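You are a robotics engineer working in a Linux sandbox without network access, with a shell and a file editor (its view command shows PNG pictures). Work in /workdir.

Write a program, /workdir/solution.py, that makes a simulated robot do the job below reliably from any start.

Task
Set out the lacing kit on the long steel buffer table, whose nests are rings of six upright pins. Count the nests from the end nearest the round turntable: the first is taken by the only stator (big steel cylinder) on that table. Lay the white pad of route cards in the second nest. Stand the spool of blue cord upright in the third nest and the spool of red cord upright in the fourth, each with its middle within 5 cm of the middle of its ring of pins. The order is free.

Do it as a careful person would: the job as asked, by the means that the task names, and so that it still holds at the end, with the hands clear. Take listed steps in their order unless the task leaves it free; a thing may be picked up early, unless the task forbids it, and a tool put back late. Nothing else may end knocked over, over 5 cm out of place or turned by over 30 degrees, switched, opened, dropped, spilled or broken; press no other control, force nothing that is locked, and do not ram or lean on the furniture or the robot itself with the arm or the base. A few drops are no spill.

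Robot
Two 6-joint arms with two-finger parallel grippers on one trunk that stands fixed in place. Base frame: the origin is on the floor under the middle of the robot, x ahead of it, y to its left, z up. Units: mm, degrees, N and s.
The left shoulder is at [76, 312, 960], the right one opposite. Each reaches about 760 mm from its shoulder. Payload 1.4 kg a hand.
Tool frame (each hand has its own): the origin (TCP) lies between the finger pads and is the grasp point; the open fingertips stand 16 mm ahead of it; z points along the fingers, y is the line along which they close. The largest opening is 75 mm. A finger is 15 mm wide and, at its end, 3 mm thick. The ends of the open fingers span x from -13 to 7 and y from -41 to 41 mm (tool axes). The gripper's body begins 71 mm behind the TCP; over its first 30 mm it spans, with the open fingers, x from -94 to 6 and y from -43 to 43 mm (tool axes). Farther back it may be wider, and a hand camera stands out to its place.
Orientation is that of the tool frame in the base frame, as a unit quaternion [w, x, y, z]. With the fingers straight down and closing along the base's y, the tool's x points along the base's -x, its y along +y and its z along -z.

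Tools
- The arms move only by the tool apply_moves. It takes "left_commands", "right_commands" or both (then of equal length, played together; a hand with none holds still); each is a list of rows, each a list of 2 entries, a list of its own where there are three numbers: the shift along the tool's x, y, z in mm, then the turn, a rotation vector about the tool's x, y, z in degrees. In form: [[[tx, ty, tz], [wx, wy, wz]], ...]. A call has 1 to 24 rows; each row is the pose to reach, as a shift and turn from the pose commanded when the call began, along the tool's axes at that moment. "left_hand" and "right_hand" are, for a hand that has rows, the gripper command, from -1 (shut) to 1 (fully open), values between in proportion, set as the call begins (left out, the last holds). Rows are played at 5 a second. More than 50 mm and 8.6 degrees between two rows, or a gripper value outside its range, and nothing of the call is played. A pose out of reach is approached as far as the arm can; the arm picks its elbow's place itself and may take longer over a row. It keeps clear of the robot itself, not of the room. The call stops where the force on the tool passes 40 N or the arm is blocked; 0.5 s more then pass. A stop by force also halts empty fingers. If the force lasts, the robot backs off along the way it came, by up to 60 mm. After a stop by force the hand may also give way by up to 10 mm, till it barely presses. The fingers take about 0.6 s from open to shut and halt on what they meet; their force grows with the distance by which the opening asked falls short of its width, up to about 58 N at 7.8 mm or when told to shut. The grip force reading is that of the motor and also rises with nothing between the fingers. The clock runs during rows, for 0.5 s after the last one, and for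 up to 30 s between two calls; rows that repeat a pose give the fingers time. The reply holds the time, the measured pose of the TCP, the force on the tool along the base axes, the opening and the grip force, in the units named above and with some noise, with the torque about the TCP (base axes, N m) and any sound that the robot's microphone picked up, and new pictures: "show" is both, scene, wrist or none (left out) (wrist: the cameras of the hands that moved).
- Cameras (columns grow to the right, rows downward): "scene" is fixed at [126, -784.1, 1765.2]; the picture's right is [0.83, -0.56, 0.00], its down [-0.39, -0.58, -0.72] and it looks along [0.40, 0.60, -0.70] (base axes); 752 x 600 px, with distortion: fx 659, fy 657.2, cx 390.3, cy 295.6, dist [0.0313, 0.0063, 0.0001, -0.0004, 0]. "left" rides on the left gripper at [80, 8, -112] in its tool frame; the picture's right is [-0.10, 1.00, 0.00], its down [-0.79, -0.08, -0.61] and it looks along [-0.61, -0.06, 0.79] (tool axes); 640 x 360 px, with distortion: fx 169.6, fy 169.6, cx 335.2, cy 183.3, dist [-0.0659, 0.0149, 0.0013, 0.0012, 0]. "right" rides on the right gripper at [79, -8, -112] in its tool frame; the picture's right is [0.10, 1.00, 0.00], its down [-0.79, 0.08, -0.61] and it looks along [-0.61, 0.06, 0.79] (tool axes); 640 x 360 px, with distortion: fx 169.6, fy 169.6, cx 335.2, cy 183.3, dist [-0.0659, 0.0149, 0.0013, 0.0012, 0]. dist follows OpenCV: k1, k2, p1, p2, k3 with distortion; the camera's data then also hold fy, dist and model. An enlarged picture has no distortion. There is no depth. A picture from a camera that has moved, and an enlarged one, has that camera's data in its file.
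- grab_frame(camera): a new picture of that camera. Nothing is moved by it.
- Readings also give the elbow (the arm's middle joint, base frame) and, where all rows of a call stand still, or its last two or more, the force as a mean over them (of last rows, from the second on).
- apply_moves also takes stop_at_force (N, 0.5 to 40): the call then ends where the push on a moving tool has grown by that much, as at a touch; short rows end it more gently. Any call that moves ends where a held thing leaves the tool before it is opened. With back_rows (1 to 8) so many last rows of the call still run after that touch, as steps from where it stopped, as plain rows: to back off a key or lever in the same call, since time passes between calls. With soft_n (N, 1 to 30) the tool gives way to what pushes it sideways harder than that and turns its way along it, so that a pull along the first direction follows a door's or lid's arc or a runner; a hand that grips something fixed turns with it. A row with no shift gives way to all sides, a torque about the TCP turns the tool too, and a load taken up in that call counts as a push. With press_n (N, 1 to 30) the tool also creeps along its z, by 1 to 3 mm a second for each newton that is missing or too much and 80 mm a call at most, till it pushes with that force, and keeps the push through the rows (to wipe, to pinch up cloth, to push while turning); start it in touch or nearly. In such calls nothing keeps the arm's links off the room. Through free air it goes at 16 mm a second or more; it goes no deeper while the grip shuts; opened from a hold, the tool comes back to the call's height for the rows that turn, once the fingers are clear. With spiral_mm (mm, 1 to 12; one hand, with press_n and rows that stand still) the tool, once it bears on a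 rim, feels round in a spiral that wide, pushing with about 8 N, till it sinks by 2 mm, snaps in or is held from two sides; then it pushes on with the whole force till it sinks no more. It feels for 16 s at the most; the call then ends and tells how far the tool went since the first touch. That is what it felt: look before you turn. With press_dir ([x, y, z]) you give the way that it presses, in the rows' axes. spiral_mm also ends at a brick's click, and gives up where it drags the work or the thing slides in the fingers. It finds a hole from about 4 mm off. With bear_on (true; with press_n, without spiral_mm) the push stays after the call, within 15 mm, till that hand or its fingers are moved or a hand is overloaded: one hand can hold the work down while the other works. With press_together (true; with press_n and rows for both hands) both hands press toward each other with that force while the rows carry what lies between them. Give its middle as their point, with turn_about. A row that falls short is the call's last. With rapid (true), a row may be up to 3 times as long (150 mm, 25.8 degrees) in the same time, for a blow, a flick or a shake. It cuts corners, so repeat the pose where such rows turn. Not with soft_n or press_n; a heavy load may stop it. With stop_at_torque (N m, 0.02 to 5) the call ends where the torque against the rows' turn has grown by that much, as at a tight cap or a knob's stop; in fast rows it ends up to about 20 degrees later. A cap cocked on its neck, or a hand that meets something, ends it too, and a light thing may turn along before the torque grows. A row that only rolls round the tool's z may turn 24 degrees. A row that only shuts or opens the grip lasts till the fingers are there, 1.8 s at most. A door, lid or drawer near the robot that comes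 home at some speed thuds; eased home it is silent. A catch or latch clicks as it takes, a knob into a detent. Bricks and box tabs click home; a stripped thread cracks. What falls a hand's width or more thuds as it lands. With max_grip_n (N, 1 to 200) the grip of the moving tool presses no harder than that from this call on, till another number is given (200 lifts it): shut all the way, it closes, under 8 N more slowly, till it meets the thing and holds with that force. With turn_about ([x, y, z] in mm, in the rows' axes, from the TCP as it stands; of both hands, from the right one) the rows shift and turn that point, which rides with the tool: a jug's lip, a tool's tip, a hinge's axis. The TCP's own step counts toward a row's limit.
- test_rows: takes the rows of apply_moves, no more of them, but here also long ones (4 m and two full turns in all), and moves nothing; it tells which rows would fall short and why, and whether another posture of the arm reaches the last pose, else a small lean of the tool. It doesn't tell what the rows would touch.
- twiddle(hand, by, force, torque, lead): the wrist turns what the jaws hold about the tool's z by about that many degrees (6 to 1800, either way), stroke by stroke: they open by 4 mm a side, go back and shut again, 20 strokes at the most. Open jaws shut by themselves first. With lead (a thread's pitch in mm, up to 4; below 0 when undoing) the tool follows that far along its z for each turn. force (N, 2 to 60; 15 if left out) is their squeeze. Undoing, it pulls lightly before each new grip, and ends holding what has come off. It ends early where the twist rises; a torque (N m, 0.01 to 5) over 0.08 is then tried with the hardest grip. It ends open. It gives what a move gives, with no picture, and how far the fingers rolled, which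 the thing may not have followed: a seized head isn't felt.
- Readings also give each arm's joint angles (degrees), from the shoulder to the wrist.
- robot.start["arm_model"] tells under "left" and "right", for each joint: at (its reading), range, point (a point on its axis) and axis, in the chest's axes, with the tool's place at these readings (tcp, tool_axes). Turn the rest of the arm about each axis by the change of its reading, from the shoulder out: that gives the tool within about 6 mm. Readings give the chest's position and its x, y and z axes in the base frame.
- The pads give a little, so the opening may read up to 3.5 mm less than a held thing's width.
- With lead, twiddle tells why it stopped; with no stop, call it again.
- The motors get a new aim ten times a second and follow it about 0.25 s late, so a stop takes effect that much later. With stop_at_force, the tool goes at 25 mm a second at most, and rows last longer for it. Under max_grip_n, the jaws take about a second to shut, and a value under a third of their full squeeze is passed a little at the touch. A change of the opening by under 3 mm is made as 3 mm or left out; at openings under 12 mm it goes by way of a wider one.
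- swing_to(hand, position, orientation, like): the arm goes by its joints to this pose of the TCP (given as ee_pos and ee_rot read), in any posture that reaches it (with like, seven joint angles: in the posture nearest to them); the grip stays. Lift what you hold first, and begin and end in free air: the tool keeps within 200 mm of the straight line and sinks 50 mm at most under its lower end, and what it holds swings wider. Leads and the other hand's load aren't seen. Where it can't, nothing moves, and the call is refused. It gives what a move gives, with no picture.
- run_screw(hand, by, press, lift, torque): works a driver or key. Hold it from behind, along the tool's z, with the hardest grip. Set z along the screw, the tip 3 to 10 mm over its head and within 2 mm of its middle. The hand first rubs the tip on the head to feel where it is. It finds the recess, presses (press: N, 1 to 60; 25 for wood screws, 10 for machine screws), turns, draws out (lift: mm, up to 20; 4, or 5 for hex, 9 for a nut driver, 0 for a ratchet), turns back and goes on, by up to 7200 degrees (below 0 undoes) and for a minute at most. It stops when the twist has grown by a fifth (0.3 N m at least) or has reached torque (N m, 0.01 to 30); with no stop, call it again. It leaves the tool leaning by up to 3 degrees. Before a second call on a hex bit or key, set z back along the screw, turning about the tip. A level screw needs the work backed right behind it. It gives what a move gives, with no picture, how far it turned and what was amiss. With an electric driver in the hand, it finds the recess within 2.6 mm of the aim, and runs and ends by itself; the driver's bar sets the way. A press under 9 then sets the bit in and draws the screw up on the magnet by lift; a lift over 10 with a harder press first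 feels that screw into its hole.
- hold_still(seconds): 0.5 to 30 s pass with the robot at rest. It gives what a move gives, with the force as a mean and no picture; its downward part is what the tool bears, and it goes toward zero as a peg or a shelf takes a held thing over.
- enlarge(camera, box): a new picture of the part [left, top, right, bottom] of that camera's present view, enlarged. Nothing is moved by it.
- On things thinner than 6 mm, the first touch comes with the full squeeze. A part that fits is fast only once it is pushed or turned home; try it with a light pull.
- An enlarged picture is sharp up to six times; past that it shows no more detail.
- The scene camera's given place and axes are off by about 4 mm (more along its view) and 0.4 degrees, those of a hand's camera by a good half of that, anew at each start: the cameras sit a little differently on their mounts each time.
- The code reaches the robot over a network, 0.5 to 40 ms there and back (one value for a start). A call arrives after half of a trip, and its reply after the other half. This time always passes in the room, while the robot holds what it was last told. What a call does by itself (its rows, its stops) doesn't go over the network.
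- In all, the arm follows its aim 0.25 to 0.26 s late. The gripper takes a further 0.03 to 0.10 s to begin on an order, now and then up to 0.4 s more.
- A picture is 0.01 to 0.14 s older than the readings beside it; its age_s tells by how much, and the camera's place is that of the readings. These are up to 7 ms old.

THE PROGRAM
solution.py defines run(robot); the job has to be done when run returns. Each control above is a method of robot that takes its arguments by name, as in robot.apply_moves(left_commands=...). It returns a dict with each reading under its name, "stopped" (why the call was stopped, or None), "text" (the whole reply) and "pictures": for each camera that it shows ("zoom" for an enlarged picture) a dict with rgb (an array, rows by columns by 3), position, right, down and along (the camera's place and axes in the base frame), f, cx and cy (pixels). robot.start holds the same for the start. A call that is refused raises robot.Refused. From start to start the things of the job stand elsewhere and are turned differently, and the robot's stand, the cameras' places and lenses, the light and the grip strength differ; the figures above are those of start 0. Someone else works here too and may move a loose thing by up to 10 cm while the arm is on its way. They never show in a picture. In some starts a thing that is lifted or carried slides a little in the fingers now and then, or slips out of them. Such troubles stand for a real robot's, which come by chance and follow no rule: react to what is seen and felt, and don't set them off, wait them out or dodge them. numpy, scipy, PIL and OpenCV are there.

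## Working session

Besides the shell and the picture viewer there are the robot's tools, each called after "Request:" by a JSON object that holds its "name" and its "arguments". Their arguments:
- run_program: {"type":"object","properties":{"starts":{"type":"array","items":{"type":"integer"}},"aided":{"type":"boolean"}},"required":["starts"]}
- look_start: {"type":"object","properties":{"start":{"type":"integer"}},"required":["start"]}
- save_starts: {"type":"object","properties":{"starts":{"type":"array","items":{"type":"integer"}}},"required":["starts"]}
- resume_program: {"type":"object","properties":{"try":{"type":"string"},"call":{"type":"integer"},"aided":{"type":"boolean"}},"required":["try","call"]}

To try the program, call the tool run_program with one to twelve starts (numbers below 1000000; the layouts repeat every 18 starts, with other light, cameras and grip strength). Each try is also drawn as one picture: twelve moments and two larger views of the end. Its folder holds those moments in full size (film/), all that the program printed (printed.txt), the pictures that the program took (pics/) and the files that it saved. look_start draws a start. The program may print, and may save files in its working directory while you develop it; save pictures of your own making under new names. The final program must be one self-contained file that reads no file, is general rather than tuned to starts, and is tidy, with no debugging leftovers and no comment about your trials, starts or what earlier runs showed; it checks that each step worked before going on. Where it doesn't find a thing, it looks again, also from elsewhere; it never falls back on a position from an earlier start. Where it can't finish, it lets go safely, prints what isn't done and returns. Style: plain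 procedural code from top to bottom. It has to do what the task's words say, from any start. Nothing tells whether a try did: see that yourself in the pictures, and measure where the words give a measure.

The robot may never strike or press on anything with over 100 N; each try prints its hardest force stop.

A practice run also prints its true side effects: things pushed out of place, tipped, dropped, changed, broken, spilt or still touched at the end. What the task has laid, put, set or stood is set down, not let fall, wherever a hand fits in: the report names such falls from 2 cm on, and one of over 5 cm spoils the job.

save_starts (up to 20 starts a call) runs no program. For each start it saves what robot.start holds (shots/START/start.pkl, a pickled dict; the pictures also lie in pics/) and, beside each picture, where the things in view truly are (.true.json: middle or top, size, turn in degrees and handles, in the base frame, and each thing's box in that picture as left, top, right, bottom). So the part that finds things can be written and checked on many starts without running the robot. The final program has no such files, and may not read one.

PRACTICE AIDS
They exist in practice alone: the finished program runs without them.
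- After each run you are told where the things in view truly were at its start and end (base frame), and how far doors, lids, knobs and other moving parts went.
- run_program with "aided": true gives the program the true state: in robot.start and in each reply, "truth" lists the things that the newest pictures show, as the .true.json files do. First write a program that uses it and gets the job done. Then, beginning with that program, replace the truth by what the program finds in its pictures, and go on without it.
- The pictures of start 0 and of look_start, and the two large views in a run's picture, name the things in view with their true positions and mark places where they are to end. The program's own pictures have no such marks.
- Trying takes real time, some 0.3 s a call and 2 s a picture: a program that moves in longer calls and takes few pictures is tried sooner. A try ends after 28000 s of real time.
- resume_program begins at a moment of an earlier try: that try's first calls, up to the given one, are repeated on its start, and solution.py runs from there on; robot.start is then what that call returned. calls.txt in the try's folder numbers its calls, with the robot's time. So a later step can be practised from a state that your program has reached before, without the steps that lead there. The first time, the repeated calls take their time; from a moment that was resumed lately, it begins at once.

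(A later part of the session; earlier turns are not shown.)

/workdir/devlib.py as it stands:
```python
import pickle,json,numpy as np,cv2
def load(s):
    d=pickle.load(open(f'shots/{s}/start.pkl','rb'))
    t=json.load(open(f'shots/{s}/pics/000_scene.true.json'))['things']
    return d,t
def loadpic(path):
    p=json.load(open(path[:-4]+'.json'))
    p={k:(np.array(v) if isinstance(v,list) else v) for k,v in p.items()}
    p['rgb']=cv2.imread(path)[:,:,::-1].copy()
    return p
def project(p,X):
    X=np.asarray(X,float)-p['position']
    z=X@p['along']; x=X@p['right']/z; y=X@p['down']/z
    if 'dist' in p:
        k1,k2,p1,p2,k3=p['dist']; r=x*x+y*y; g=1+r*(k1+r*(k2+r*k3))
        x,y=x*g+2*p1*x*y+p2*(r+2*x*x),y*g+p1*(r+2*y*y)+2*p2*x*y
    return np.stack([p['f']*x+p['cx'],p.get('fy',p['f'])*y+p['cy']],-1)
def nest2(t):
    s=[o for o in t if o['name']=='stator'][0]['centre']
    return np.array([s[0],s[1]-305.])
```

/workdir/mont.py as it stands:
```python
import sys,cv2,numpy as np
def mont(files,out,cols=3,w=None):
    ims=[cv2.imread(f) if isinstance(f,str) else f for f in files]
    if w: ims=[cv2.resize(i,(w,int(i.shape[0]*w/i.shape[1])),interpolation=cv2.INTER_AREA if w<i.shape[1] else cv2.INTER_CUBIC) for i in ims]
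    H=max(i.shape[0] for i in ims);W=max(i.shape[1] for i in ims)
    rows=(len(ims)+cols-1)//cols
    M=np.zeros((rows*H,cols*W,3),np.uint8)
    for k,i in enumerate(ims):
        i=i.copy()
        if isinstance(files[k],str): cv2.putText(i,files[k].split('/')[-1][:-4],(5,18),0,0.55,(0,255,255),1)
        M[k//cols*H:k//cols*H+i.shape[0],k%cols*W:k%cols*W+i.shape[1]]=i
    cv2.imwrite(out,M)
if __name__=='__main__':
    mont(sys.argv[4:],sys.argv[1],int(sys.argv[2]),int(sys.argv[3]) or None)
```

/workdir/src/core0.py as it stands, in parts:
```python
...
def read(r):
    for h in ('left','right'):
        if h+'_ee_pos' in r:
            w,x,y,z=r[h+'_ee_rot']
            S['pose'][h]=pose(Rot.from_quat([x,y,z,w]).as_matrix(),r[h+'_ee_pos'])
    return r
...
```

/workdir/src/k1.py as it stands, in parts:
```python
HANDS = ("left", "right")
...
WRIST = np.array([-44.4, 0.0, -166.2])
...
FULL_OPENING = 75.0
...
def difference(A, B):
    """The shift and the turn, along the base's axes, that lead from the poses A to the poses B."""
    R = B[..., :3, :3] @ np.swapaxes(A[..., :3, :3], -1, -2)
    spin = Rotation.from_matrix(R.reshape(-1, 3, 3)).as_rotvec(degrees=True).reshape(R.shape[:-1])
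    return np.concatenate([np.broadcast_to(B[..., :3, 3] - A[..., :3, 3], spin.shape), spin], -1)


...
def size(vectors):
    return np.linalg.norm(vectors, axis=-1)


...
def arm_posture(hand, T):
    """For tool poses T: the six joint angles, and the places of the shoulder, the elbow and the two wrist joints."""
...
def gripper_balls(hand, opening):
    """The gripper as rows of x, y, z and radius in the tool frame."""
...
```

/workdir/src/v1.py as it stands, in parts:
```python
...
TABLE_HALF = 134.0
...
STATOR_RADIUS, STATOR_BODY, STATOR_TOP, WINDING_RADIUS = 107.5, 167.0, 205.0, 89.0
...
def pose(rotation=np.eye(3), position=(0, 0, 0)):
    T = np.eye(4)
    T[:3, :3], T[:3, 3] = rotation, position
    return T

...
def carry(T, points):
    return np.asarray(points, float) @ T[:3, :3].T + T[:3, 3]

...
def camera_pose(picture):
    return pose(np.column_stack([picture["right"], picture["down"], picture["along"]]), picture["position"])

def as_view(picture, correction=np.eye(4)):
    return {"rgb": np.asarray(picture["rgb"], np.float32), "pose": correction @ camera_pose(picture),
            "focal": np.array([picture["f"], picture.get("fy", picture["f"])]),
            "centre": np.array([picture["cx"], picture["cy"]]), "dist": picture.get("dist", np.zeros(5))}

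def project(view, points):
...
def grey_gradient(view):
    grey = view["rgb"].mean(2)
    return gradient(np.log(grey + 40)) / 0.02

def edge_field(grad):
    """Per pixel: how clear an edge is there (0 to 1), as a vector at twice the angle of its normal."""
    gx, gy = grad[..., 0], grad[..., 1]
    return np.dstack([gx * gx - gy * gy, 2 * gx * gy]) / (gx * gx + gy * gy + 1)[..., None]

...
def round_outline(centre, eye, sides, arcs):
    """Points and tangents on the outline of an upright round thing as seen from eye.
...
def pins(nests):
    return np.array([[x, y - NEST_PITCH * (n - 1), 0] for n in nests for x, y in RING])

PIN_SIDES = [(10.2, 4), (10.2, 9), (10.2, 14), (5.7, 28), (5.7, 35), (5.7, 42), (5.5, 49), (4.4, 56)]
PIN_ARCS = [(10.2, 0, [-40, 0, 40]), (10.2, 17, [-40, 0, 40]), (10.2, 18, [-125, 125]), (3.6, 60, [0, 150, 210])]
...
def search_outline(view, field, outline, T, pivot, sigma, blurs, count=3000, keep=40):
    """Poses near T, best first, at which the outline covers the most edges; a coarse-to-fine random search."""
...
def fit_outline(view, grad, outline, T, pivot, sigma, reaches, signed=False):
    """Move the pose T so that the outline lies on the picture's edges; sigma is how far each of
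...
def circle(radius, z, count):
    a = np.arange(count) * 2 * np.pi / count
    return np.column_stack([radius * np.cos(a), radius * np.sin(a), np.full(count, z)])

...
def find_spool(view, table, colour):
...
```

View /workdir/pics/m.png

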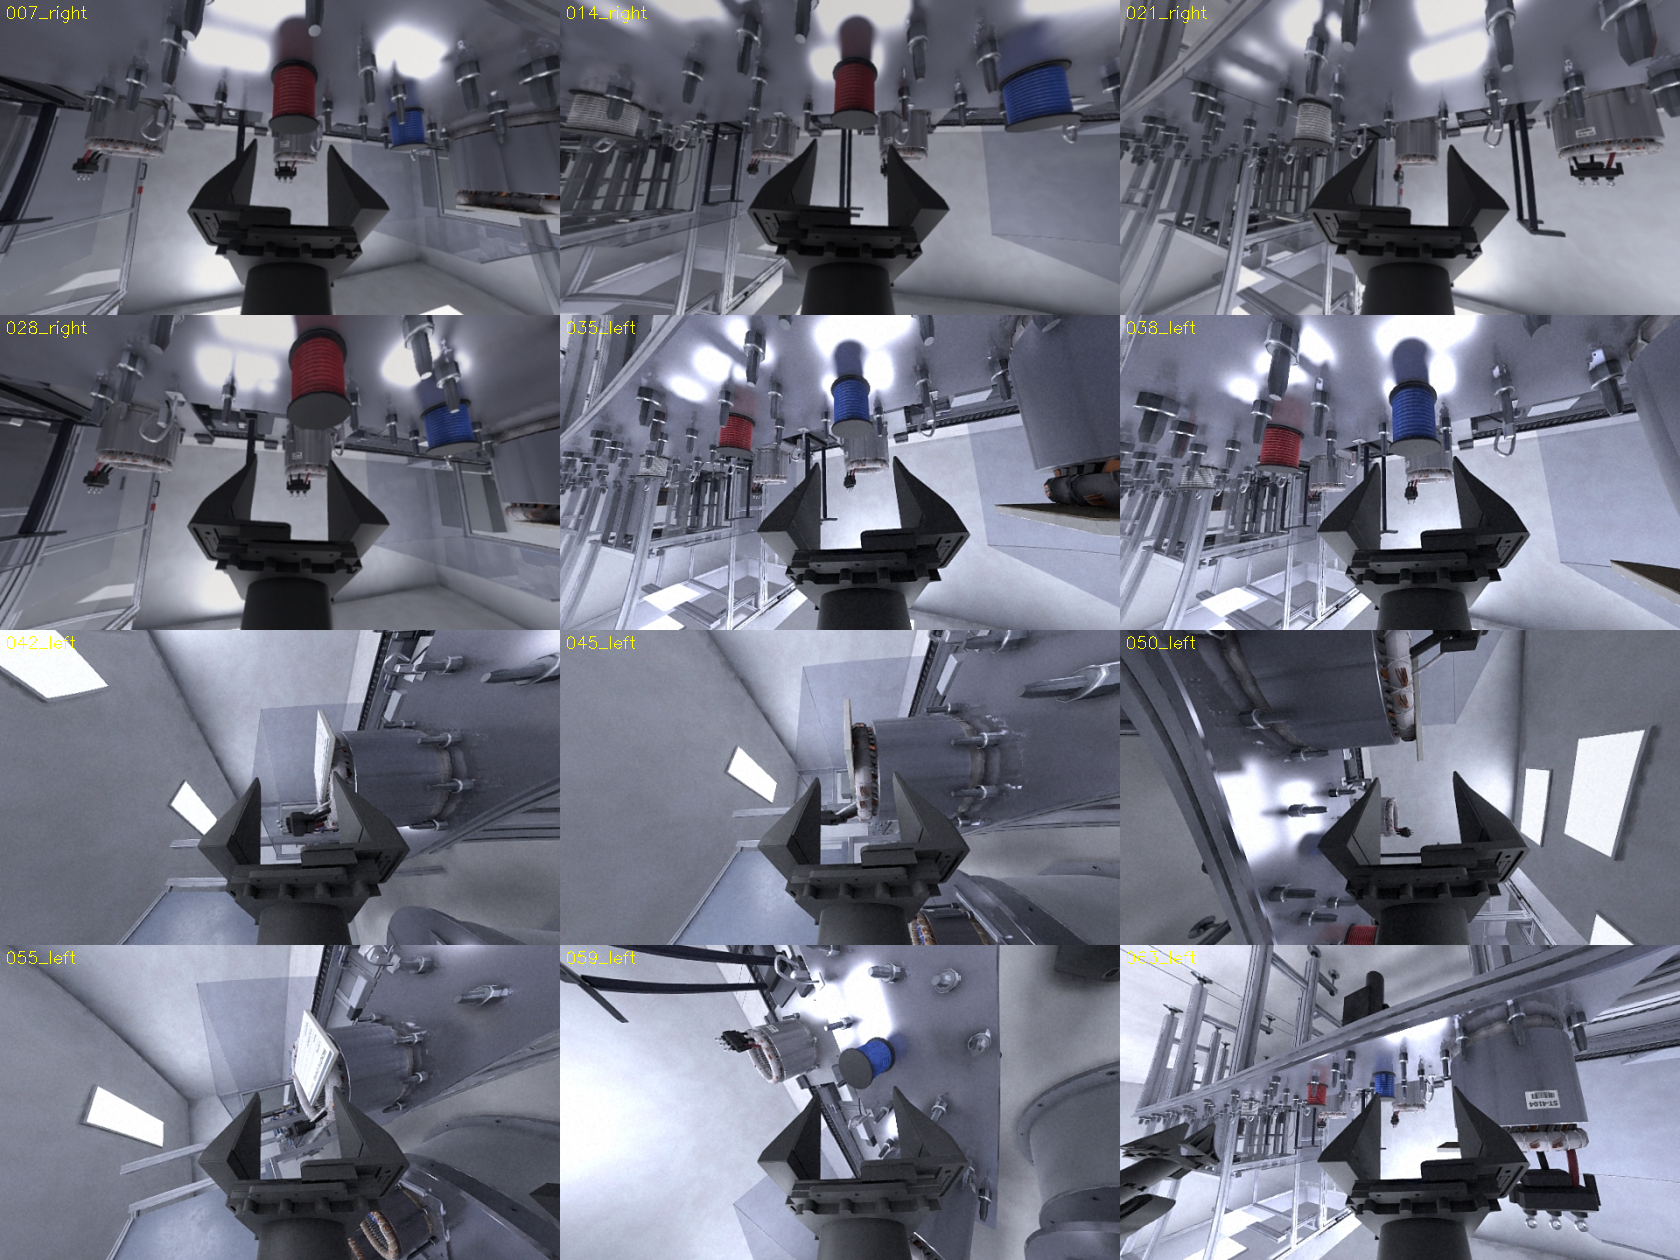

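```bash
cd /workdir; cat > src/v2.py <<'E'

def table_outline(eye):
    """The pins near the eye, the stator and the table's front edge, in the table's frame."""
    feet = pins(range(1, 6))
    sight = (feet - eye)[:, :2]
    nearest = eye[:2] + sight * np.clip(-(sight @ eye[:2]) / size(sight) ** 2, 0, 1)[:, None]
    feet = feet[(size(nearest) > STATOR_RADIUS + 3) & (size(feet - eye) < 480)]
    parts = [round_outline(foot, eye, PIN_SIDES, PIN_ARCS) for foot in feet]
    parts.append(round_outline(np.zeros(3), eye, [(STATOR_RADIUS, z) for z in range(65, 165, 8)],
                               [(STATOR_RADIUS, STATOR_BODY, range(-60, 61, 6))]))
    along = eye[1] + np.arange(-300, 301, 12.0)
    parts.append((np.column_stack([0 * along - TABLE_HALF, along, 0 * along]), np.tile([0, 1.0, 0], (len(along), 1))))
    return np.vstack([p for p, _ in parts]), np.vstack([t for _, t in parts])

def hidden_by(view, T, balls):
    """The pixels that are covered by these balls, given in the frame T."""
    mask = np.zeros(view["rgb"].shape[:2], np.uint8)
    directions = np.random.default_rng(0).standard_normal((60, 3))
    directions /= size(directions)[:, None]
    for ball in balls:
        pixels = project(view, carry(T, ball[:3] + ball[3] * directions))
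        if pixels.min() > -1000:
            cv2.fillConvexPoly(mask, cv2.convexHull(pixels.astype(np.int32)), 1)
    return cv2.morphologyEx(mask, cv2.MORPH_CLOSE, np.ones((15, 15))) > 0

def register(view, table, tool, balls, sigma):
    grad = grey_gradient(view) * ~hidden_by(view, tool, balls)[..., None]
    pivot = carry(tool, WRIST / 2)
    found = search_outline(view, edge_field(grad), table_outline, table, pivot, sigma, [8, 6, 4, 3, 2, 1.5, 1, 1])
    fits = [fit_outline(view, grad, table_outline, T, pivot, sigma, [2, 1.5, 1]) for T in found[:3]]
    T, support = max(fits, key=lambda fit: np.nansum(fit[1]))
    return table @ np.linalg.inv(T), support
E
cat > t7.py <<'E'
exec(open('src/v1.py').read());exec(open('src/k1.py').read());exec(open('src/v2.py').read())
import devlib as D,time,glob,sys,pickle
from mont import mont
np.set_printoptions(suppress=True,precision=1,linewidth=170)
d,t=D.load(0)
MOUNT={}
for h in HANDS:
    w,x,y,z=d[h+'_ee_rot'];T=pose(Rotation.from_quat([x,y,z,w]).as_matrix(),d[h+'_ee_pos'])
    MOUNT[h]=np.linalg.inv(T)@camera_pose(d['pictures'][h])
def overlay(view,T,outline,sup=None,k=2):
    im=cv2.resize(view['rgb'][...,::-1].astype(np.uint8),None,fx=k,fy=k,interpolation=cv2.INTER_CUBIC)
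    p,_=outline(carry(np.linalg.inv(T),view['pose'][:3,3]));px=project(view,carry(T,p))
    for i,q in enumerate(px):
        s=0.5 if sup is None or len(sup)!=len(px) else np.nan_to_num(sup[i])
        cv2.circle(im,tuple(((q+.5)*k-.5).round().astype(int)),1,(0,int(255*min(1,2*s)),int(255*min(1,2-2*s))),-1)
    return im
if __name__=='__main__':
  for s in (2,7,9):
    _,t=D.load(s);c=D.nest2(t);table=pose(position=[c[0],c[1]+305,1000]);ims=[]
    for f in sorted(glob.glob(f'runs/006_start{s}/pics/*_[lr]*.png'))[2:]:
        h='left' if 'left' in f else 'right'
        p=D.loadpic(f);v=as_view(p);tool=v['pose']@np.linalg.inv(MOUNT[h])
        t0=time.time()
        C,sup=register(v,table,tool,gripper_balls(h,75)[3:],[8,8,8,3,3,3])
        true=C@tool;e=difference(tool,true);q=arm_posture(h,tool)[0]
        print(s,f[-13:-4],f'{np.nanmean(sup):.2f} {np.nansum(sup):.0f} {time.time()-t0:.1f}s',e,'tool',np.r_[e[:3]@tool[:3,:3],e[3:]@tool[:3,:3]],'q',q.round(),'dq',arm_posture(h,true)[0]-q)
        ims.append(overlay(as_view(p,C),table,table_outline,sup))
    pickle.dump(ims,open(f'pics/ims{s}.pkl','wb'))
E
sed -i 's/    for reach in reaches:\n        points, tangents = outline/XX/' src/v1.py; python3 t7.py
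```

```text
2 004_right 0.52 204 0.8s [-9.  -1.7 -1.7  2.7  1.2 -3.3] tool [ 7.7  0.8 -5.2  0.3  0.4  4.4] q [16.  8. 59. 68.  0. -0.] dq [-0.4 -2.   2.5 -0.1  0.   4.2]
2 007_right 0.51 194 0.7s [-9.  -1.6 -1.9  2.8  1.2 -3.3] tool [ 7.8  0.8 -5.1  0.2  0.5  4.4] q [16. 12. 65. 58.  0. -0.] dq [-0.3 -2.   2.6 -0.2  0.1  4.2]
2 010_right 0.53 178 0.6s [-8.1 -4.5 -2.3  2.2  3.1 -3.3] tool [ 8.1  1.8 -4.8 -0.2  0.9  4.9] q [  5.  18.  53.  69.  24. -26.] dq [-1.  -0.8  1.1  1.   0.4  3.7]
2 014_right 0.50 161 0.6s [-6.8 -0.2 -1.1  2.5 -0.5 -3.3] tool [ 5.5 -1.3 -3.9  0.6 -0.1  4.1] q [ 26.  18.  53.  70. -24.  27.] dq [ 0.3 -2.2  3.2 -0.8 -0.7  4.4]
2 017_right 0.54 194 0.4s [-5.9  3.2 -3.1  3.8 -1.  -3.3] tool [ 6.9  0.7 -2.5 -0.4  0.6  5.1] q [-23.  14.  52.  69.  -0.   0.] dq [-0.8 -1.7  2.7 -0.4  1.   4.5]
2 021_right 0.49 161 0.5s [-5.4  3.1 -3.   3.9 -0.8 -3.4] tool [ 6.5  0.8 -2.3 -0.3  0.8  5.1] q [-23.  18.  59.  58.  -0.  -0.] dq [-0.7 -1.1  1.9  0.   0.8  4.6]
2 024_right 0.53 125 0.5s [-4.9  4.2 -6.7  4.5 -1.  -2.5] tool [ 8.9  2.  -1.9 -0.1  0.8  5.2] q [-23.   5.  75.  40.  -0.  -0.] dq [-0.4 -1.3  2.4 -0.4  0.5  5. ]
2 028_right 0.52 142 0.6s [-7.1 -2.6 -3.3  2.6  1.4 -3.7] tool [ 7.7 -1.  -2.8  0.5  0.8  4.6] q [13. 32. 32. 73. -0.  0.] dq [-0.5 -2.8  5.1 -1.5 -0.1  4.3]
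2 031_right 0.51 166 0.6s [-5.8  2.6 -2.2  4.  -0.5 -3.4] tool [ 6.   0.5 -2.9 -0.4  0.9  5.2] q [-25. -17.  87.  65.   4.  -4.] dq [-1.5 -0.5  0.4  1.1  1.4  4.1]
2 /035_left 0.53 154 0.6s [-3.1  1.3 -8.2 -0.7  1.6  2.3] tool [ 8.2  0.1  3.4 -0.8  1.2 -2.5] q [-21.  24.  38.  73.  -0.   0.] dq [-0.  -1.4  3.7 -1.1  0.8 -2.5]
2 /038_left 0.53 171 0.6s [-3.   1.2 -8.  -0.7  1.5  2.3] tool [ 7.9  0.1  3.5 -0.7  1.1 -2.4] q [-21.  28.  44.  64.  -0.  -0.] dq [-0.  -0.8  2.6 -0.7  0.7 -2.5]
2 /042_left 0.48 105 0.5s [ 3.8 -5.6 -8.6 -1.3 -0.   1.2] tool [ 6.1  8.6  2.8 -0.2 -1.2 -1.3] q [ -4. -39. 119.  11.  14. -90.] dq [-3.2  0.1  2.1 -2.   4.4 -1.4]
2 /045_left 0.50 108 0.5s [ 5.7 -1.5 -5.1 -1.3 -0.2  0.7] tool [ 3.8  5.1  4.5 -0.3 -0.7 -1.3] q [-21. -34. 131.  -7.  46. -90.] dq [-0.3  1.6  0.3 -1.4  1.  -1.7]
2 /050_left 0.41 124 0.6s [ 0.5  4.1 -8.  -1.3 -0.4  1. ] tool [ 3.5 -8.   2.2  0.2  1.  -1.3] q [-38. -19. 123. -13.  63.  90.] dq [ 0.7  0.2  1.2 -1.   0.3 -1.7]
2 /055_left 0.50 114 0.6s [-1.2 -4.9 -7.  -0.1 -1.2  1.2] tool [ 3.8  7.7 -0.5  1.1 -1.  -1. ] q [ -18.  -15.   76.   55.   39. -108.] dq [-2.3 -1.4  4.  -2.6  3.4 -1.8]
2 /059_left 0.47 175 0.5s [ 3.1 -0.3 -4.9 -0.3  1.4  2.7] tool [-1.   0.8  5.6 -1.2 -1.1 -2.7] q [-17.  22.  46.  73.  -5. -85.] dq [-0.4  0.8 -0.5  0.8  1.4 -2.9]
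2 /063_left 0.58 176 0.5s [-4.1 -2.6 -6.8 -1.6  2.   2.1] tool [ 6.9 -3.9  2.7  0.   1.4 -3. ] q [ 10. -20.  88.  71. -20.  22.] dq [-0.4 -0.3  1.2  0.3  0.7 -2.9]
7 004_right 0.52 166 0.6s [ 0.4 -0.8 -8.4 -2.6  0.7  1.8] tool [ 5.8 -0.8  6.   0.4  1.3 -2.9] q [15. 20. 44. 71. -0. -0.] dq [ 0.4  0.2  1.3 -0.2 -0.7 -2.6]
7 007_right 0.52 163 0.6s [ 0.7 -0.6 -8.9 -2.6  0.8  1.9] tool [ 5.9 -0.7  6.7  0.4  1.5 -3. ] q [15. 24. 49. 62. -0. -0.] dq [ 0.4  0.9  0.2  0.5 -0.7 -2.7]
7 011_right 0.52 148 0.7s [ 1.2  2.2 -9.3 -1.8  0.2  2. ] tool [ 4.8  0.9  8.3 -0.5  1.3 -2.3] q [  6.  33.  31.  77.  24. -26.] dq [ 0.6  0.3  1.4 -0.3 -0.5 -2.4]
7 014_right 0.49 136 0.6s [-0.3 -2.  -9.  -3.   1.4  1.9] tool [ 6.3 -2.   6.4  0.9  0.8 -3.7] q [ 24.  35.  27.  78. -23.  25.] dq [ 0.2 -0.5  3.  -1.1 -0.7 -2.9]
7 018_right 0.56 196 0.6s [-1.4  2.9 -8.  -1.   1.9  2. ] tool [ 7.4  2.2  3.8 -0.3  1.4 -2.5] q [-22.  13.  53.  68.  -0.  -0.] dq [ 0.6 -0.3  1.8 -0.1 -0.1 -2.1]
7 021_right 0.50 198 0.6s [-1.2  3.6 -8.7 -0.9  1.9  2. ] tool [ 7.9  2.9  4.4 -0.3  1.4 -2.5] q [-23.  18.  59.  58.   0.  -0.] dq [ 0.6 -0.1  1.4  0.  -0.2 -2.1]
7 024_right 0.51 141 0.6s [ -0.3   1.1 -11.   -1.2   2.2   1.2] tool [ 9.9  1.   4.9 -0.1  1.5 -2.3] q [-23.   5.  76.  39.   0.  -0.] dq [ 0.4  0.2  1.2  0.  -0.3 -2.1]
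7 028_right 0.45 145 0.6s [  3.8  -2.1 -11.   -3.1  -0.6   1.5] tool [ 8.1 -3.9  7.7  0.4  1.5 -3.2] q [39. 16. 54. 55. -0. -0.] dq [-0.   0.5  1.3 -0.3 -0.4 -3.2]
7 031_right 0.54 147 0.6s [ 0.1  1.7 -8.9 -2.6  1.   2. ] tool [ 6.   1.6  6.6  0.2  1.5 -3.1] q [13. 32. 30. 73. -0. -0.] dq [ 0.7  0.5  0.8  0.2 -0.7 -2.6]
7 035_right 0.56 191 0.5s [-1.3  2.9 -9.1 -0.9  1.4  2. ] tool [ 8.   2.3  4.8 -0.5  1.  -2.4] q [-25. -17.  88.  64.   3.  -4.] dq [ 0.7 -0.6  2.1 -0.5 -0.1 -1.9]
7 /039_left 0.47 153 0.4s [-3.7  2.3 -4.6 -1.2  1.5  1.7] tool [ 6.4  0.2  0.2  0.   0.7 -2.5] q [-30.  12.  55.  68.   0.  -0.] dq [ 0.4 -1.1  2.3 -0.5 -0.3 -2.2]
7 /042_left 0.46 150 0.5s [-4.5  0.8 -4.4 -1.1  1.7  1.6] tool [ 6.1 -1.5  0.1  0.1  0.9 -2.4] q [-29.  16.  61.  58.  -0.   0.] dq [ 0.1 -0.6  1.3  0.2 -0.2 -2.3]
7 /046_left 0.44 97 0.4s [-1.2 -0.8 -3.6 -1.8 -0.1 -0.1] tool [ 0.6  3.6 -1.4 -0.3  0.1 -1.8] q [ -4. -39. 119.  10.  13. -90.] dq [-0.2 -0.6  1.1 -0.3  0.1 -1.9]
7 /049_left 0.41 90 0.5s [ 1.5  0.4 -2.5 -1.3 -0.4 -0.2] tool [ 0.2  2.5  1.5 -0.2  0.2 -1.4] q [-21. -34. 132.  -8.  46. -90.] dq [ 0.4  0.2  0.6 -0.5 -0.6 -1.5]
7 /054_left 0.39 111 0.6s [ 2.4  2.  -5.  -1.6 -0.3 -0.5] tool [ 0.8 -5.   3.   0.4 -0.5 -1.6] q [-38. -19. 123. -14.  63.  90.] dq [ 0.8 -0.2  0.5  0.5 -1.3 -2.3]
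9 004_right 0.53 172 0.7s [-2.9 -2.9 -2.3 -4.5 -0.2  1.1] tool [ 3.9 -2.4 -0.8  2.3  0.5 -3.9] q [10.  2. 66. 66. -0. -0.] dq [ 1.5 -0.6  1.   0.  -3.4 -2.9]
9 007_right 0.57 150 0.7s [-2.5 -1.5 -2.7 -4.4 -0.2  1.3] tool [ 3.8 -1.1  0.   2.2  0.5 -4. ] q [10.  6. 73. 56.  0.  0.] dq [ 1.5 -0.4  0.9 -0.  -3.3 -2.9]
9 011_right 0.52 164 0.6s [-1.  -0.4 -3.9 -3.8 -0.8  1.4] tool [ 3.5  0.3  2.   1.6  1.5 -3.5] q [ -1.  11.  62.  67.  25. -27.] dq [ 1.4 -0.8  1.4 -0.5 -3.  -2.6]
9 014_right 0.50 132 0.7s [-4.5 -1.3 -0.2 -4.7  0.2  1.6] tool [ 3.  -2.4 -2.7  2.2 -1.  -4.4] q [ 20.  12.  61.  68. -24.  27.] dq [ 1.7 -0.4  0.9  0.1 -3.4 -2.9]
9 018_right 0.55 195 0.6s [-6.6  1.3 -3.6 -3.2  2.   1.4] tool [ 7.2 -1.6 -2.   1.6  0.4 -3.7] q [-25.   3.  66.  66.  -0.   0.] dq [ 1.2 -1.5  2.4 -0.4 -2.5 -2.8]
9 021_right 0.51 175 0.6s [-5.4  2.5 -3.4 -3.2  2.1  1.4] tool [ 6.6  0.  -1.8  1.7  0.6 -3.7] q [-25.   6.  73.  56.   0.  -0.] dq [ 1.4 -1.2  1.9 -0.2 -2.6 -2.7]
9 024_right 0.52 114 0.6s [-4.8  2.5 -5.5 -3.2  2.3  0.2] tool [ 7.5  0.2 -1.9  1.7  0.8 -3.4] q [-25.  -5.  85.  40.   0.  -0.] dq [ 1.6 -1.   1.7  0.  -3.1 -2.6]
9 028_right 0.37 94 0.5s [ 2.  -1.4 -5.6 -3.8 -3.1  0.5] tool [ 4.4 -2.4  3.4  2.4  0.8 -4.3] q [49. 21. 47. 57. -0. -0.] dq [ 1.2  0.   1.1 -0.3 -3.4 -3.6]
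9 031_right 0.55 147 0.4s [-2.9  0.3 -2.8 -4.5 -0.7  1.3] tool [ 3.9  1.   0.1  2.3  0.5 -4.1] q [14. 15. 56. 64. -0. -0.] dq [ 1.8 -0.6  1.4 -0.3 -3.5 -2.9]
9 035_right 0.53 197 0.4s [-5.5 -0.4 -3.5 -3.3  2.   1.5] tool [ 6.1 -2.2 -1.1  1.6  0.8 -3.7] q [-25. -16.  87.  64.   3.  -4.] dq [ 1.4 -0.8  1.1  0.4 -2.7 -2.7]
9 /039_left 0.52 178 0.5s [-3.2 -0.6  1.1  1.8 -1.5 -0.3] tool [ 1.1 -1.8 -2.7 -1.4 -0.7  1.8] q [-23.  -8.  76.  67.  -0.   0.] dq [-1.7 -1.1  1.  -0.6  2.6  0.6]
9 /042_left 0.46 155 0.6s [-3.  -1.1  1.5  1.8 -1.4 -0.5] tool [ 0.6 -2.2 -2.7 -1.2 -0.6  1.9] q [-23.  -4.  83.  56.   0.   0.] dq [-1.5 -0.9  0.8 -0.5  2.3  0.8]
9 /045_left 0.53 138 0.7s [-2.9  0.2  0.7  1.8 -1.4 -0.2] tool [ 1.4 -1.  -2.5 -1.4 -0.5  1.7] q [-24.  22.  46.  67.  -0.   0.] dq [-1.  -1.6  2.4 -1.4  2.1  1. ]
9 /049_left 0.48 99 0.6s [-7.3 -3.2 -1.   2.1 -0.7  1.3] tool [ 1.8  1.  -7.7  1.  -1.3  1.9] q [ -5. -49. 120.  19.  16. -90.] dq [-4.4 -1.7  1.2 -0.5  5.8  2.3]
9 /052_left 0.46 93 0.6s [-6.8 -3.2 -0.9  1.9 -0.1  1.5] tool [ 0.   0.9 -7.5  0.9 -1.5  1.7] q [-27. -45. 135.   0.  52. -90.] dq [-3.6 -0.6  1.2 -2.2  5.1  3.1]
```

```bash
cd /workdir; python3 -c "
import pickle
from mont import mont
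a=pickle.load(open('pics/ims2.pkl','rb'))
mont([a[1][:400],a[12][:500],a[14][:500],a[15][:600]],'pics/m.png',2,900)"
```

```text
(no output)
```

View /workdir/pics/m.png

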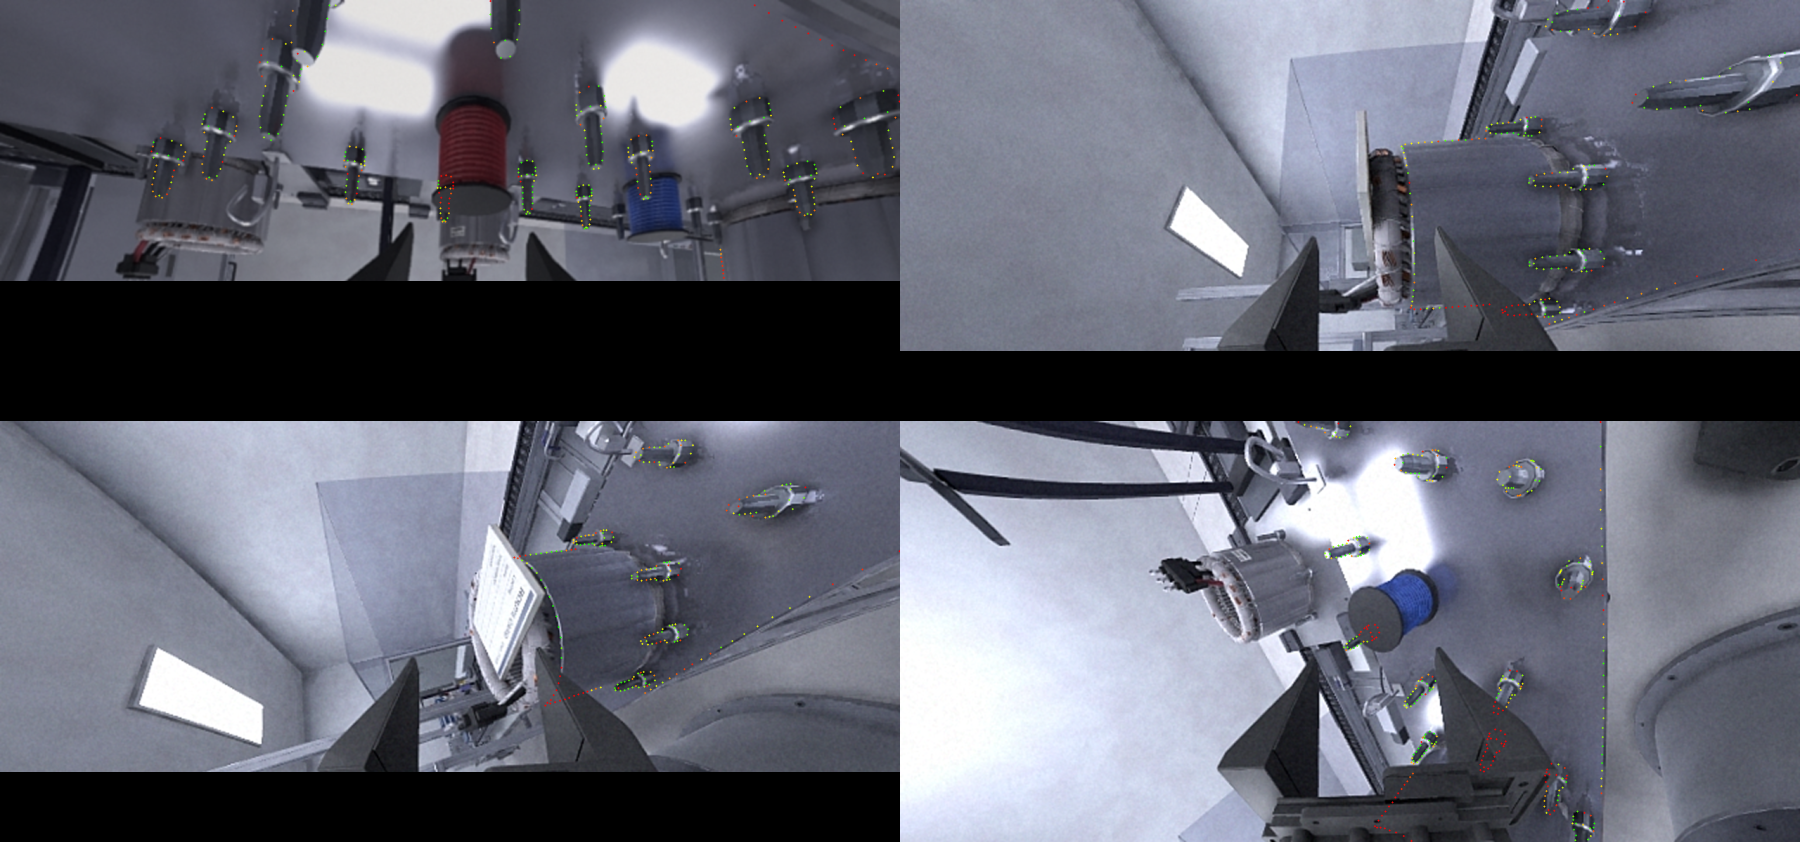

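```bash
cd /workdir; cat > t8.py <<'E'
exec(open('t7.py').read().split("if __name__")[0])
ims=[]
for f in ['runs/006_start2/pics/045_left.png','runs/006_start7/pics/021_right.png','runs/006_start9/pics/021_right.png','runs/006_start9/pics/049_left.png']:
    h='left' if 'left' in f else 'right'
    p=D.loadpic(f);v=as_view(p);tool=v['pose']@np.linalg.inv(MOUNT[h])
    k=4;x0,y0=200,140
    im=cv2.resize((255*(v['rgb'][y0:y0+150,x0:x0+270,::-1]/255)**.6).astype(np.uint8),None,fx=k,fy=k,interpolation=cv2.INTER_CUBIC)
    for s in (-1,1):
        for z in np.arange(16,-61,-4):
            for x,y,c in ((5,37.5,(0,255,0)),(-5-.75*(16-z),37.5,(0,0,255)),(5,40.5+.31*(16-z),(255,255,0))):
                q=project(v,carry(tool,[[x,s*y,z]]))[0]-[x0,y0]
                cv2.circle(im,tuple(((q+.5)*k-.5).round().astype(int)),2,c,-1)
    ims.append(im)
mont(ims,'pics/m.png',2,900)
print(MOUNT)
E
python3 t8.py
```

```text
{'left': array([[  -0.1,   -0.8,   -0.6,   79.5],
       [   1. ,   -0.1,   -0.1,    7.1],
       [  -0. ,   -0.6,    0.8, -111.5],
       [   0. ,    0. ,    0. ,    1. ]]), 'right': array([[   0.1,   -0.8,   -0.6,   79.5],
       [   1. ,    0.1,    0.1,   -8.8],
       [   0. ,   -0.6,    0.8, -111.4],
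       [   0. ,    0. ,    0. ,    1. ]])}
```

View /workdir/pics/m.png

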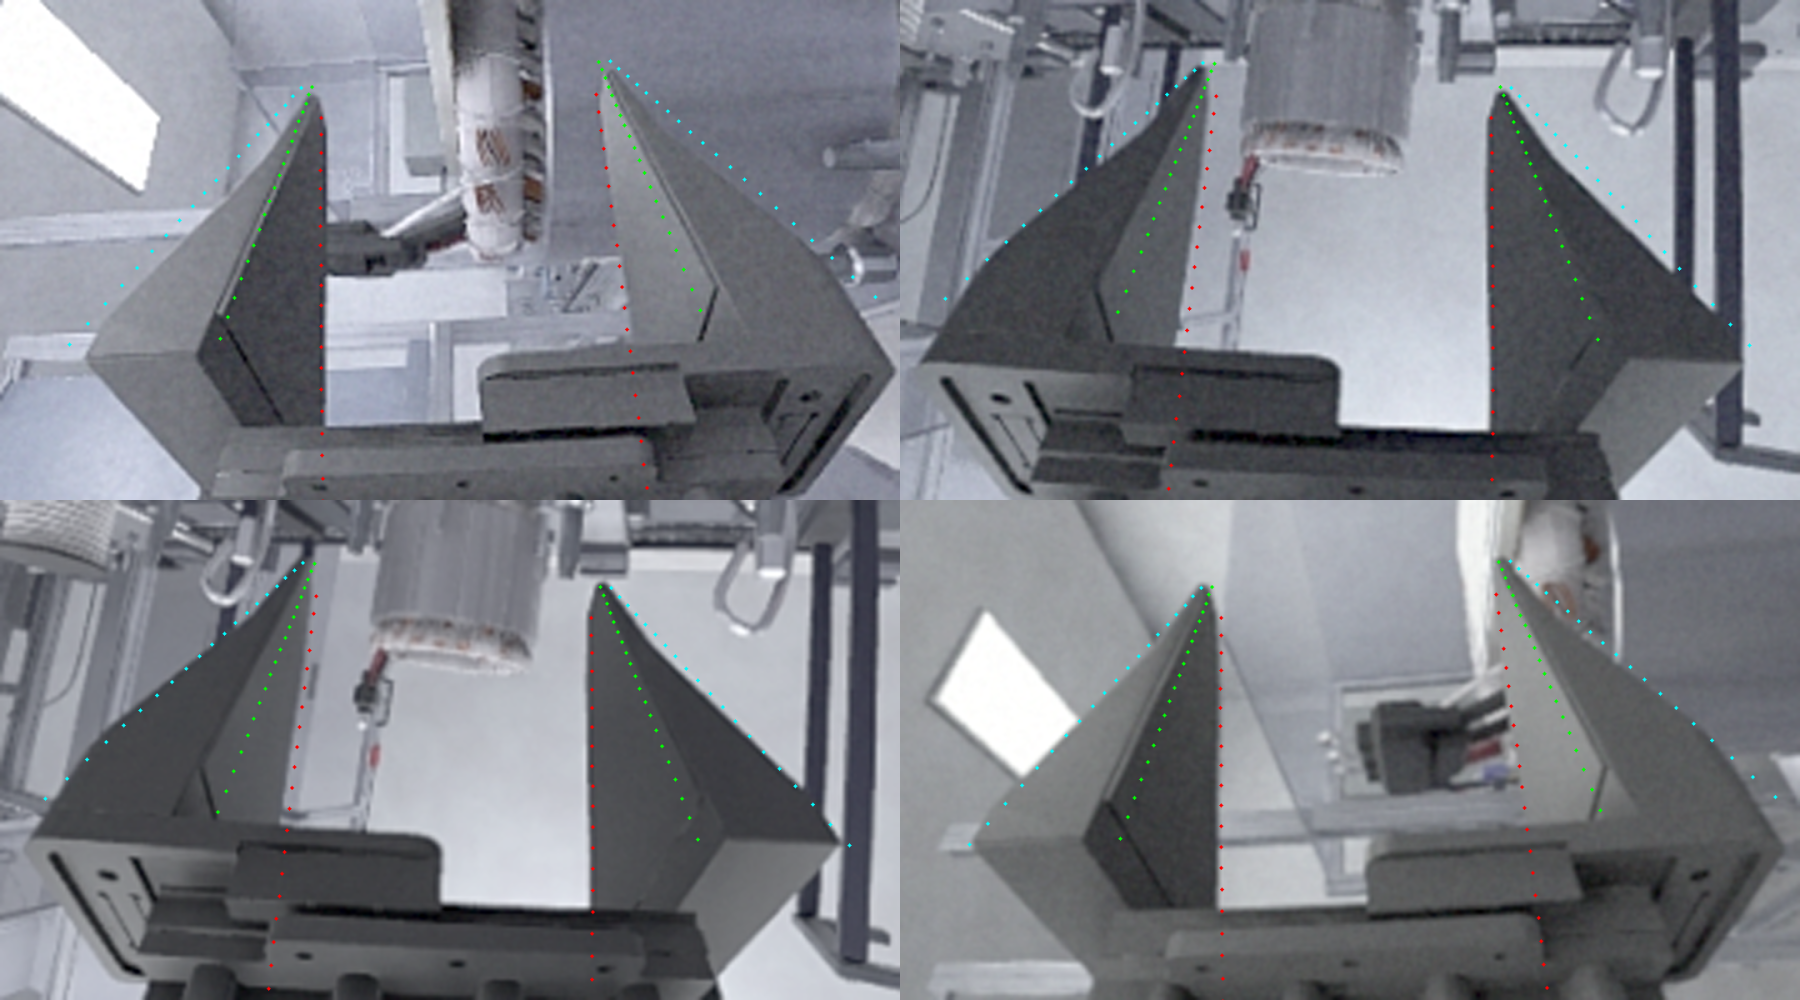

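```bash
cd /workdir; cat >> src/v2.py <<'E'

def finger_outline(eye):
    """The inner edges of the fully open fingers, in the tool frame."""
    edge = np.array([[-5 - 0.75 * (16 - z), sign * FULL_OPENING / 2, z] for sign in (-1, 1) for z in range(12, -28, -2)])
    return edge, np.tile([0.6, 0, 0.8], (len(edge), 1))
E
cat > t9.py <<'E'
exec(open('t7.py').read().split("if __name__")[0])
np.set_printoptions(precision=2)
for s in (0,1,2,3,7,9):
    d,t=D.load(s)
    for h in HANDS:
        w,x,y,z=d[h+'_ee_rot'];T=pose(Rotation.from_quat([x,y,z,w]).as_matrix(),d[h+'_ee_pos'])
        print(s,h,(np.linalg.inv(T)@camera_pose(d['pictures'][h]))[:3,3],end=' ')
    print()
np.set_printoptions(precision=1)
for s in (2,7,9):
    _,t=D.load(s);c=D.nest2(t);table=pose(position=[c[0],c[1]+305,1000]);ims=[]
    sp=sorted([np.array(o['centre']) for o in t if 'spool' in o['name'] and o['centre'][1]>-600],key=lambda c:c[1])
    for f in sorted(glob.glob(f'runs/006_start{s}/pics/*_[lr]*.png'))[2:]:
        h='left' if 'left' in f else 'right'
        p=D.loadpic(f);v=as_view(p);tool=v['pose']@np.linalg.inv(MOUNT[h])
        own=dict(v,pose=MOUNT[h])
        F,fs=fit_outline(own,grey_gradient(v),finger_outline,np.eye(4),np.zeros(3),[1.5,2,.01,.01,.01,.01],[3,2,1])
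        C,sup=register(v,table,tool,gripper_balls(h,75)[3:],[8,8,8,3,3,3])
        v=as_view(p,C);txt=''
        for col,X in zip(('red','blue'),sp):
            S,su,cov=find_spool(v,table,col)
            txt+=f" {col} d={size(X-v['pose'][:3,3]):.0f} {(S[:2,3]-X[:2])} {np.nanmean(su):.2f} {cov:.2f}"
        print(s,f[-13:-4],F[:2,3],f'{np.nanmean(fs):.2f}',txt)
E
python3 t9.py 2>&1 | grep -v -i warn
```

```text
  txt+=f" {col} d={size(X-v['pose'][:3,3]):.0f} {(S[:2,3]-X[:2])} {np.nanmean(su):.2f} {cov:.2f}"
0 left [  79.5     7.13 -111.48] 0 right [  79.52   -8.84 -111.4 ] 
1 left [  79.28    7.99 -111.77] 1 right [  79.05   -7.58 -111.71] 
2 left [  79.46    7.95 -111.8 ] 2 right [  79.27   -7.44 -111.7 ] 
3 left [  79.47    7.19 -111.76] 3 right [  79.88   -8.29 -111.23] 
7 left [  79.23    7.39 -111.58] 7 right [  79.54   -8.06 -111.7 ] 
9 left [  79.1     8.23 -111.65] 9 right [  78.59   -8.07 -111.37] 
2 004_right [ 0.6 -0.4] 0.85  red d=281 [-1.4  0.1] 0.65 0.97 blue d=450 [1.8 1.2] 0.49 0.90
2 007_right [ 0.6 -0.4] 0.86  red d=227 [-2.1 -0.2] 0.68 0.97 blue d=409 [0.5 0.2] 0.54 0.90
2 010_right [ 0.5 -0.5] 0.72  red d=242 [-1.1 -1.3] 0.69 0.99 blue d=465 [-1.9 -2.3] 0.51 0.82
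2 014_right [ 0.5 -0.4] 0.74  red d=240 [-1.3  0.6] 0.57 0.87 blue d=357 [-3.9 -4.8] 0.51 1.00
2 017_right [ 0.1 -0.2] 0.78  red d=357 [-137. -716.] 0.00 0.00 blue d=588 [  98.8 -450.8] 0.11 0.03
2 021_right [-0.  -0.1] 0.77  red d=331 [-137. -716.] 0.00 0.00 blue d=578 [  74.8 -470. ] 0.10 0.03
2 024_right [ 0.4 -0.3] 0.78  red d=330 [-137. -716.] 0.00 0.00 blue d=577 [  83.9 -465.8] 0.10 0.03
2 028_right [ 0.6 -0.4] 0.86  red d=198 [-1.2 -0.2] 0.72 1.00 blue d=392 [-1.3 -1.4] 0.45 0.90
2 031_right [-0.  -0.1] 0.77  red d=417 [-1.2 -0.7] 0.64 1.00 blue d=617 [98.3 -5.9] 0.04 0.03
2 /035_left [-0.7  0.8] 0.92  red d=426 [-3.   3.3] 0.59 0.88 blue d=274 [ 1.6 -0.9] 0.53 0.97
2 /038_left [-0.5  0.8] 0.94  red d=385 [-1.3  5.2] 0.62 0.94 blue d=217 [-0.2  0.5] 0.53 0.97
2 /042_left [-0.7  0.8] 0.60  red d=466 [-137. -716.] nan 0.00 blue d=353 [ 98.9 180.6] 0.03 0.03
2 /045_left [-0.5  0.8] 0.58  red d=390 [-137. -716.] nan 0.00 blue d=269 [ 38.8 229.5] 0.00 0.01
2 /050_left [-0.4  0.8] 0.61  red d=550 [14.7  5. ] 0.18 0.56 blue d=391 [-60.1  40.8] 0.01 0.06
2 /055_left [-0.6  0.9] 0.68  red d=455 [-137. -716.] nan 0.00 blue d=355 [ 82.9 237.9] 0.01 0.01
2 /059_left [-0.5  0.9] 0.69  red d=342 [-137. -716.] nan 0.00 blue d=273 [0.9 1.1] 0.58 0.99
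2 /063_left [-0.8  0.7] 0.68  red d=634 [ 2.8 -3.9] 0.60 0.67 blue d=469 [-3.4  1.5] 0.50 0.89
7 004_right [ 0.5 -1.4] 0.88  red d=271 [-1.8 -0. ] 0.69 0.93 blue d=349 [0.4 1.1] 0.43 0.92
7 007_right [ 0.5 -1.4] 0.88  red d=216 [-2.7 -0.3] 0.64 0.94 blue d=311 [-0.3 -1.3] 0.36 0.82
7 011_right [-0.1 -1.8] 0.83  red d=225 [-1.2 -1.6] 0.62 0.90 blue d=371 [0.2 0.1] 0.51 0.81
7 014_right [ 0.4 -1.6] 0.82  red d=230 [-1.7  0.8] 0.56 0.78 blue d=255 [-2.6 -2.5] 0.46 0.50
7 018_right [ 0.5 -1.4] 0.85  red d=395 [-3.5 -1.3] 0.76 0.61 blue d=526 [ 166.4 -384.9] 0.02 0.05
7 021_right [ 0.6 -1.4] 0.89  red d=368 [-180. -723.] 0.00 0.00 blue d=520 [ 117.3 -394.7] 0.08 0.06
7 024_right [ 0.7 -1.3] 0.87  red d=368 [-180. -723.] 0.00 0.00 blue d=519 [ 139.2 -425.3] 0.11 0.04
7 028_right [ 0.4 -1.5] 0.84  red d=283 [54.  9.] 0.00 0.31 blue d=262 [0.5 0.3] 0.56 0.99
7 031_right [ 0.5 -1.4] 0.88  red d=229 [-1.9 -0.2] 0.67 0.97 blue d=328 [0.1 0.3] 0.48 0.80
7 035_right [ 0.5 -1.4] 0.88  red d=457 [-1.  -0.9] 0.67 1.00 blue d=544 [ 167.4 -342.7] 0.18 0.07
7 /039_left [0.3 0.3] 0.87  red d=454 [1.5 0.5] 0.71 0.86 blue d=275 [ 1.9 -1.2] 0.55 0.89
7 /042_left [0.2 0.3] 0.88  red d=406 [-1.4  1.8] 0.70 0.84 blue d=219 [ 0.7 -0.9] 0.48 0.95
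7 /046_left [-0. -0.] 0.73  red d=494 [-180. -723.] nan 0.00 blue d=328 [159.9 189.5] 0.03 0.01
7 /049_left [-0.1 -0. ] 0.70  red d=412 [-180. -723.] nan 0.00 blue d=239 [-104. -936.] nan 0.00
7 /054_left [0.2 0.5] 0.61  red d=568 [-2.1  3.9] 0.45 0.62 blue d=371 [-3.6  3.1] 0.22 0.68
9 004_right [-0.3 -0.9] 0.76  red d=275 [-1.3  0.2] 0.69 0.99 blue d=460 [-0.6 -2.3] 0.48 0.90
9 007_right [-0.4 -0.9] 0.85  red d=219 [-3.  59.2] 0.73 1.00 blue d=429 [-3.4 -9.8] 0.55 0.74
9 011_right [ 0.2 -1.2] 0.80  red d=232 [-1.4 59.6] 0.75 1.00 blue d=501 [-0.9 -4.3] 0.63 0.98
9 014_right [ 0.2 -1.2] 0.91  red d=237 [-2.5 61. ] 0.70 0.99 blue d=361 [ 147.7 -150.1] 0.03 0.02
9 018_right [ 0.1 -1.1] 0.87  red d=347 [-4.8 58.4] 0.73 0.50 blue d=593 [ 170.1 -485.6] 0.10 0.02
9 021_right [ 0.2 -1.2] 0.90  red d=315 [-173. -661.] 0.00 0.00 blue d=590 [ 112.6 -475.1] 0.06 0.01
9 024_right [ 0.2 -1.1] 0.88  red d=315 [-173. -661.] 0.00 0.00 blue d=589 [ 156.4 -877. ] 0.04 0.02
9 028_right [-0.2 -1.4] 0.70  red d=312 [-173. -661.] nan 0.00 blue d=264 [-2.4 -2.7] 0.56 1.00
9 031_right [ 0.2 -1.2] 0.91  red d=215 [-2.2 60.5] 0.71 1.00 blue d=405 [-1.4 -7.6] 0.49 1.00
9 035_right [ 0.1 -1.1] 0.91  red d=385 [-3.1 58.6] 0.64 1.00 blue d=591 [ 170.3 -428.8] 0.16 0.02
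9 /039_left [ 0.  -0.5] 0.82  red d=556 [-1.1 62.8] 0.72 0.98 blue d=275 [ 1.5 -0.9] 0.49 0.82
9 /042_left [-0.3 -0.3] 0.75  red d=516 [-3.3 64.4] 0.70 0.96 blue d=221 [-0.1 -0.3] 0.48 0.86
9 /045_left [-0.1 -0.4] 0.79  red d=446 [-0.4 61.3] 0.65 1.00 blue d=162 [-10.2 -63.4] 0.01 0.08
9 /049_left [-0.  -0.7] 0.65  red d=533 [-173. -661.] nan 0.00 blue d=304 [135.4 154.1] 0.05 0.00
9 /052_left [-0.2 -0.8] 0.71  red d=454 [-173. -661.] nan 0.00 blue d=220 [-10.  96.] 0.00 0.01
```

```bash
cd /workdir; cat > t10.py <<'E'
exec(open('t7.py').read().split("if __name__")[0])
ims=[]
for s in range(0,48,2):
    d,t=D.load(s);v=as_view(d['pictures']['scene']);pad=[o for o in t if 'pad' in o['name']][0]
    q=project(v,np.array([pad['centre']]))[0]
    ims.append(cv2.resize(cv2.getRectSubPix(v['rgb'][...,::-1].astype(np.uint8),(150,110),tuple(map(float,q))),None,fx=2,fy=2,interpolation=cv2.INTER_CUBIC))
mont(ims,'pics/m.png',6)
E
python3 t10.py
```

```text
(no output)
```

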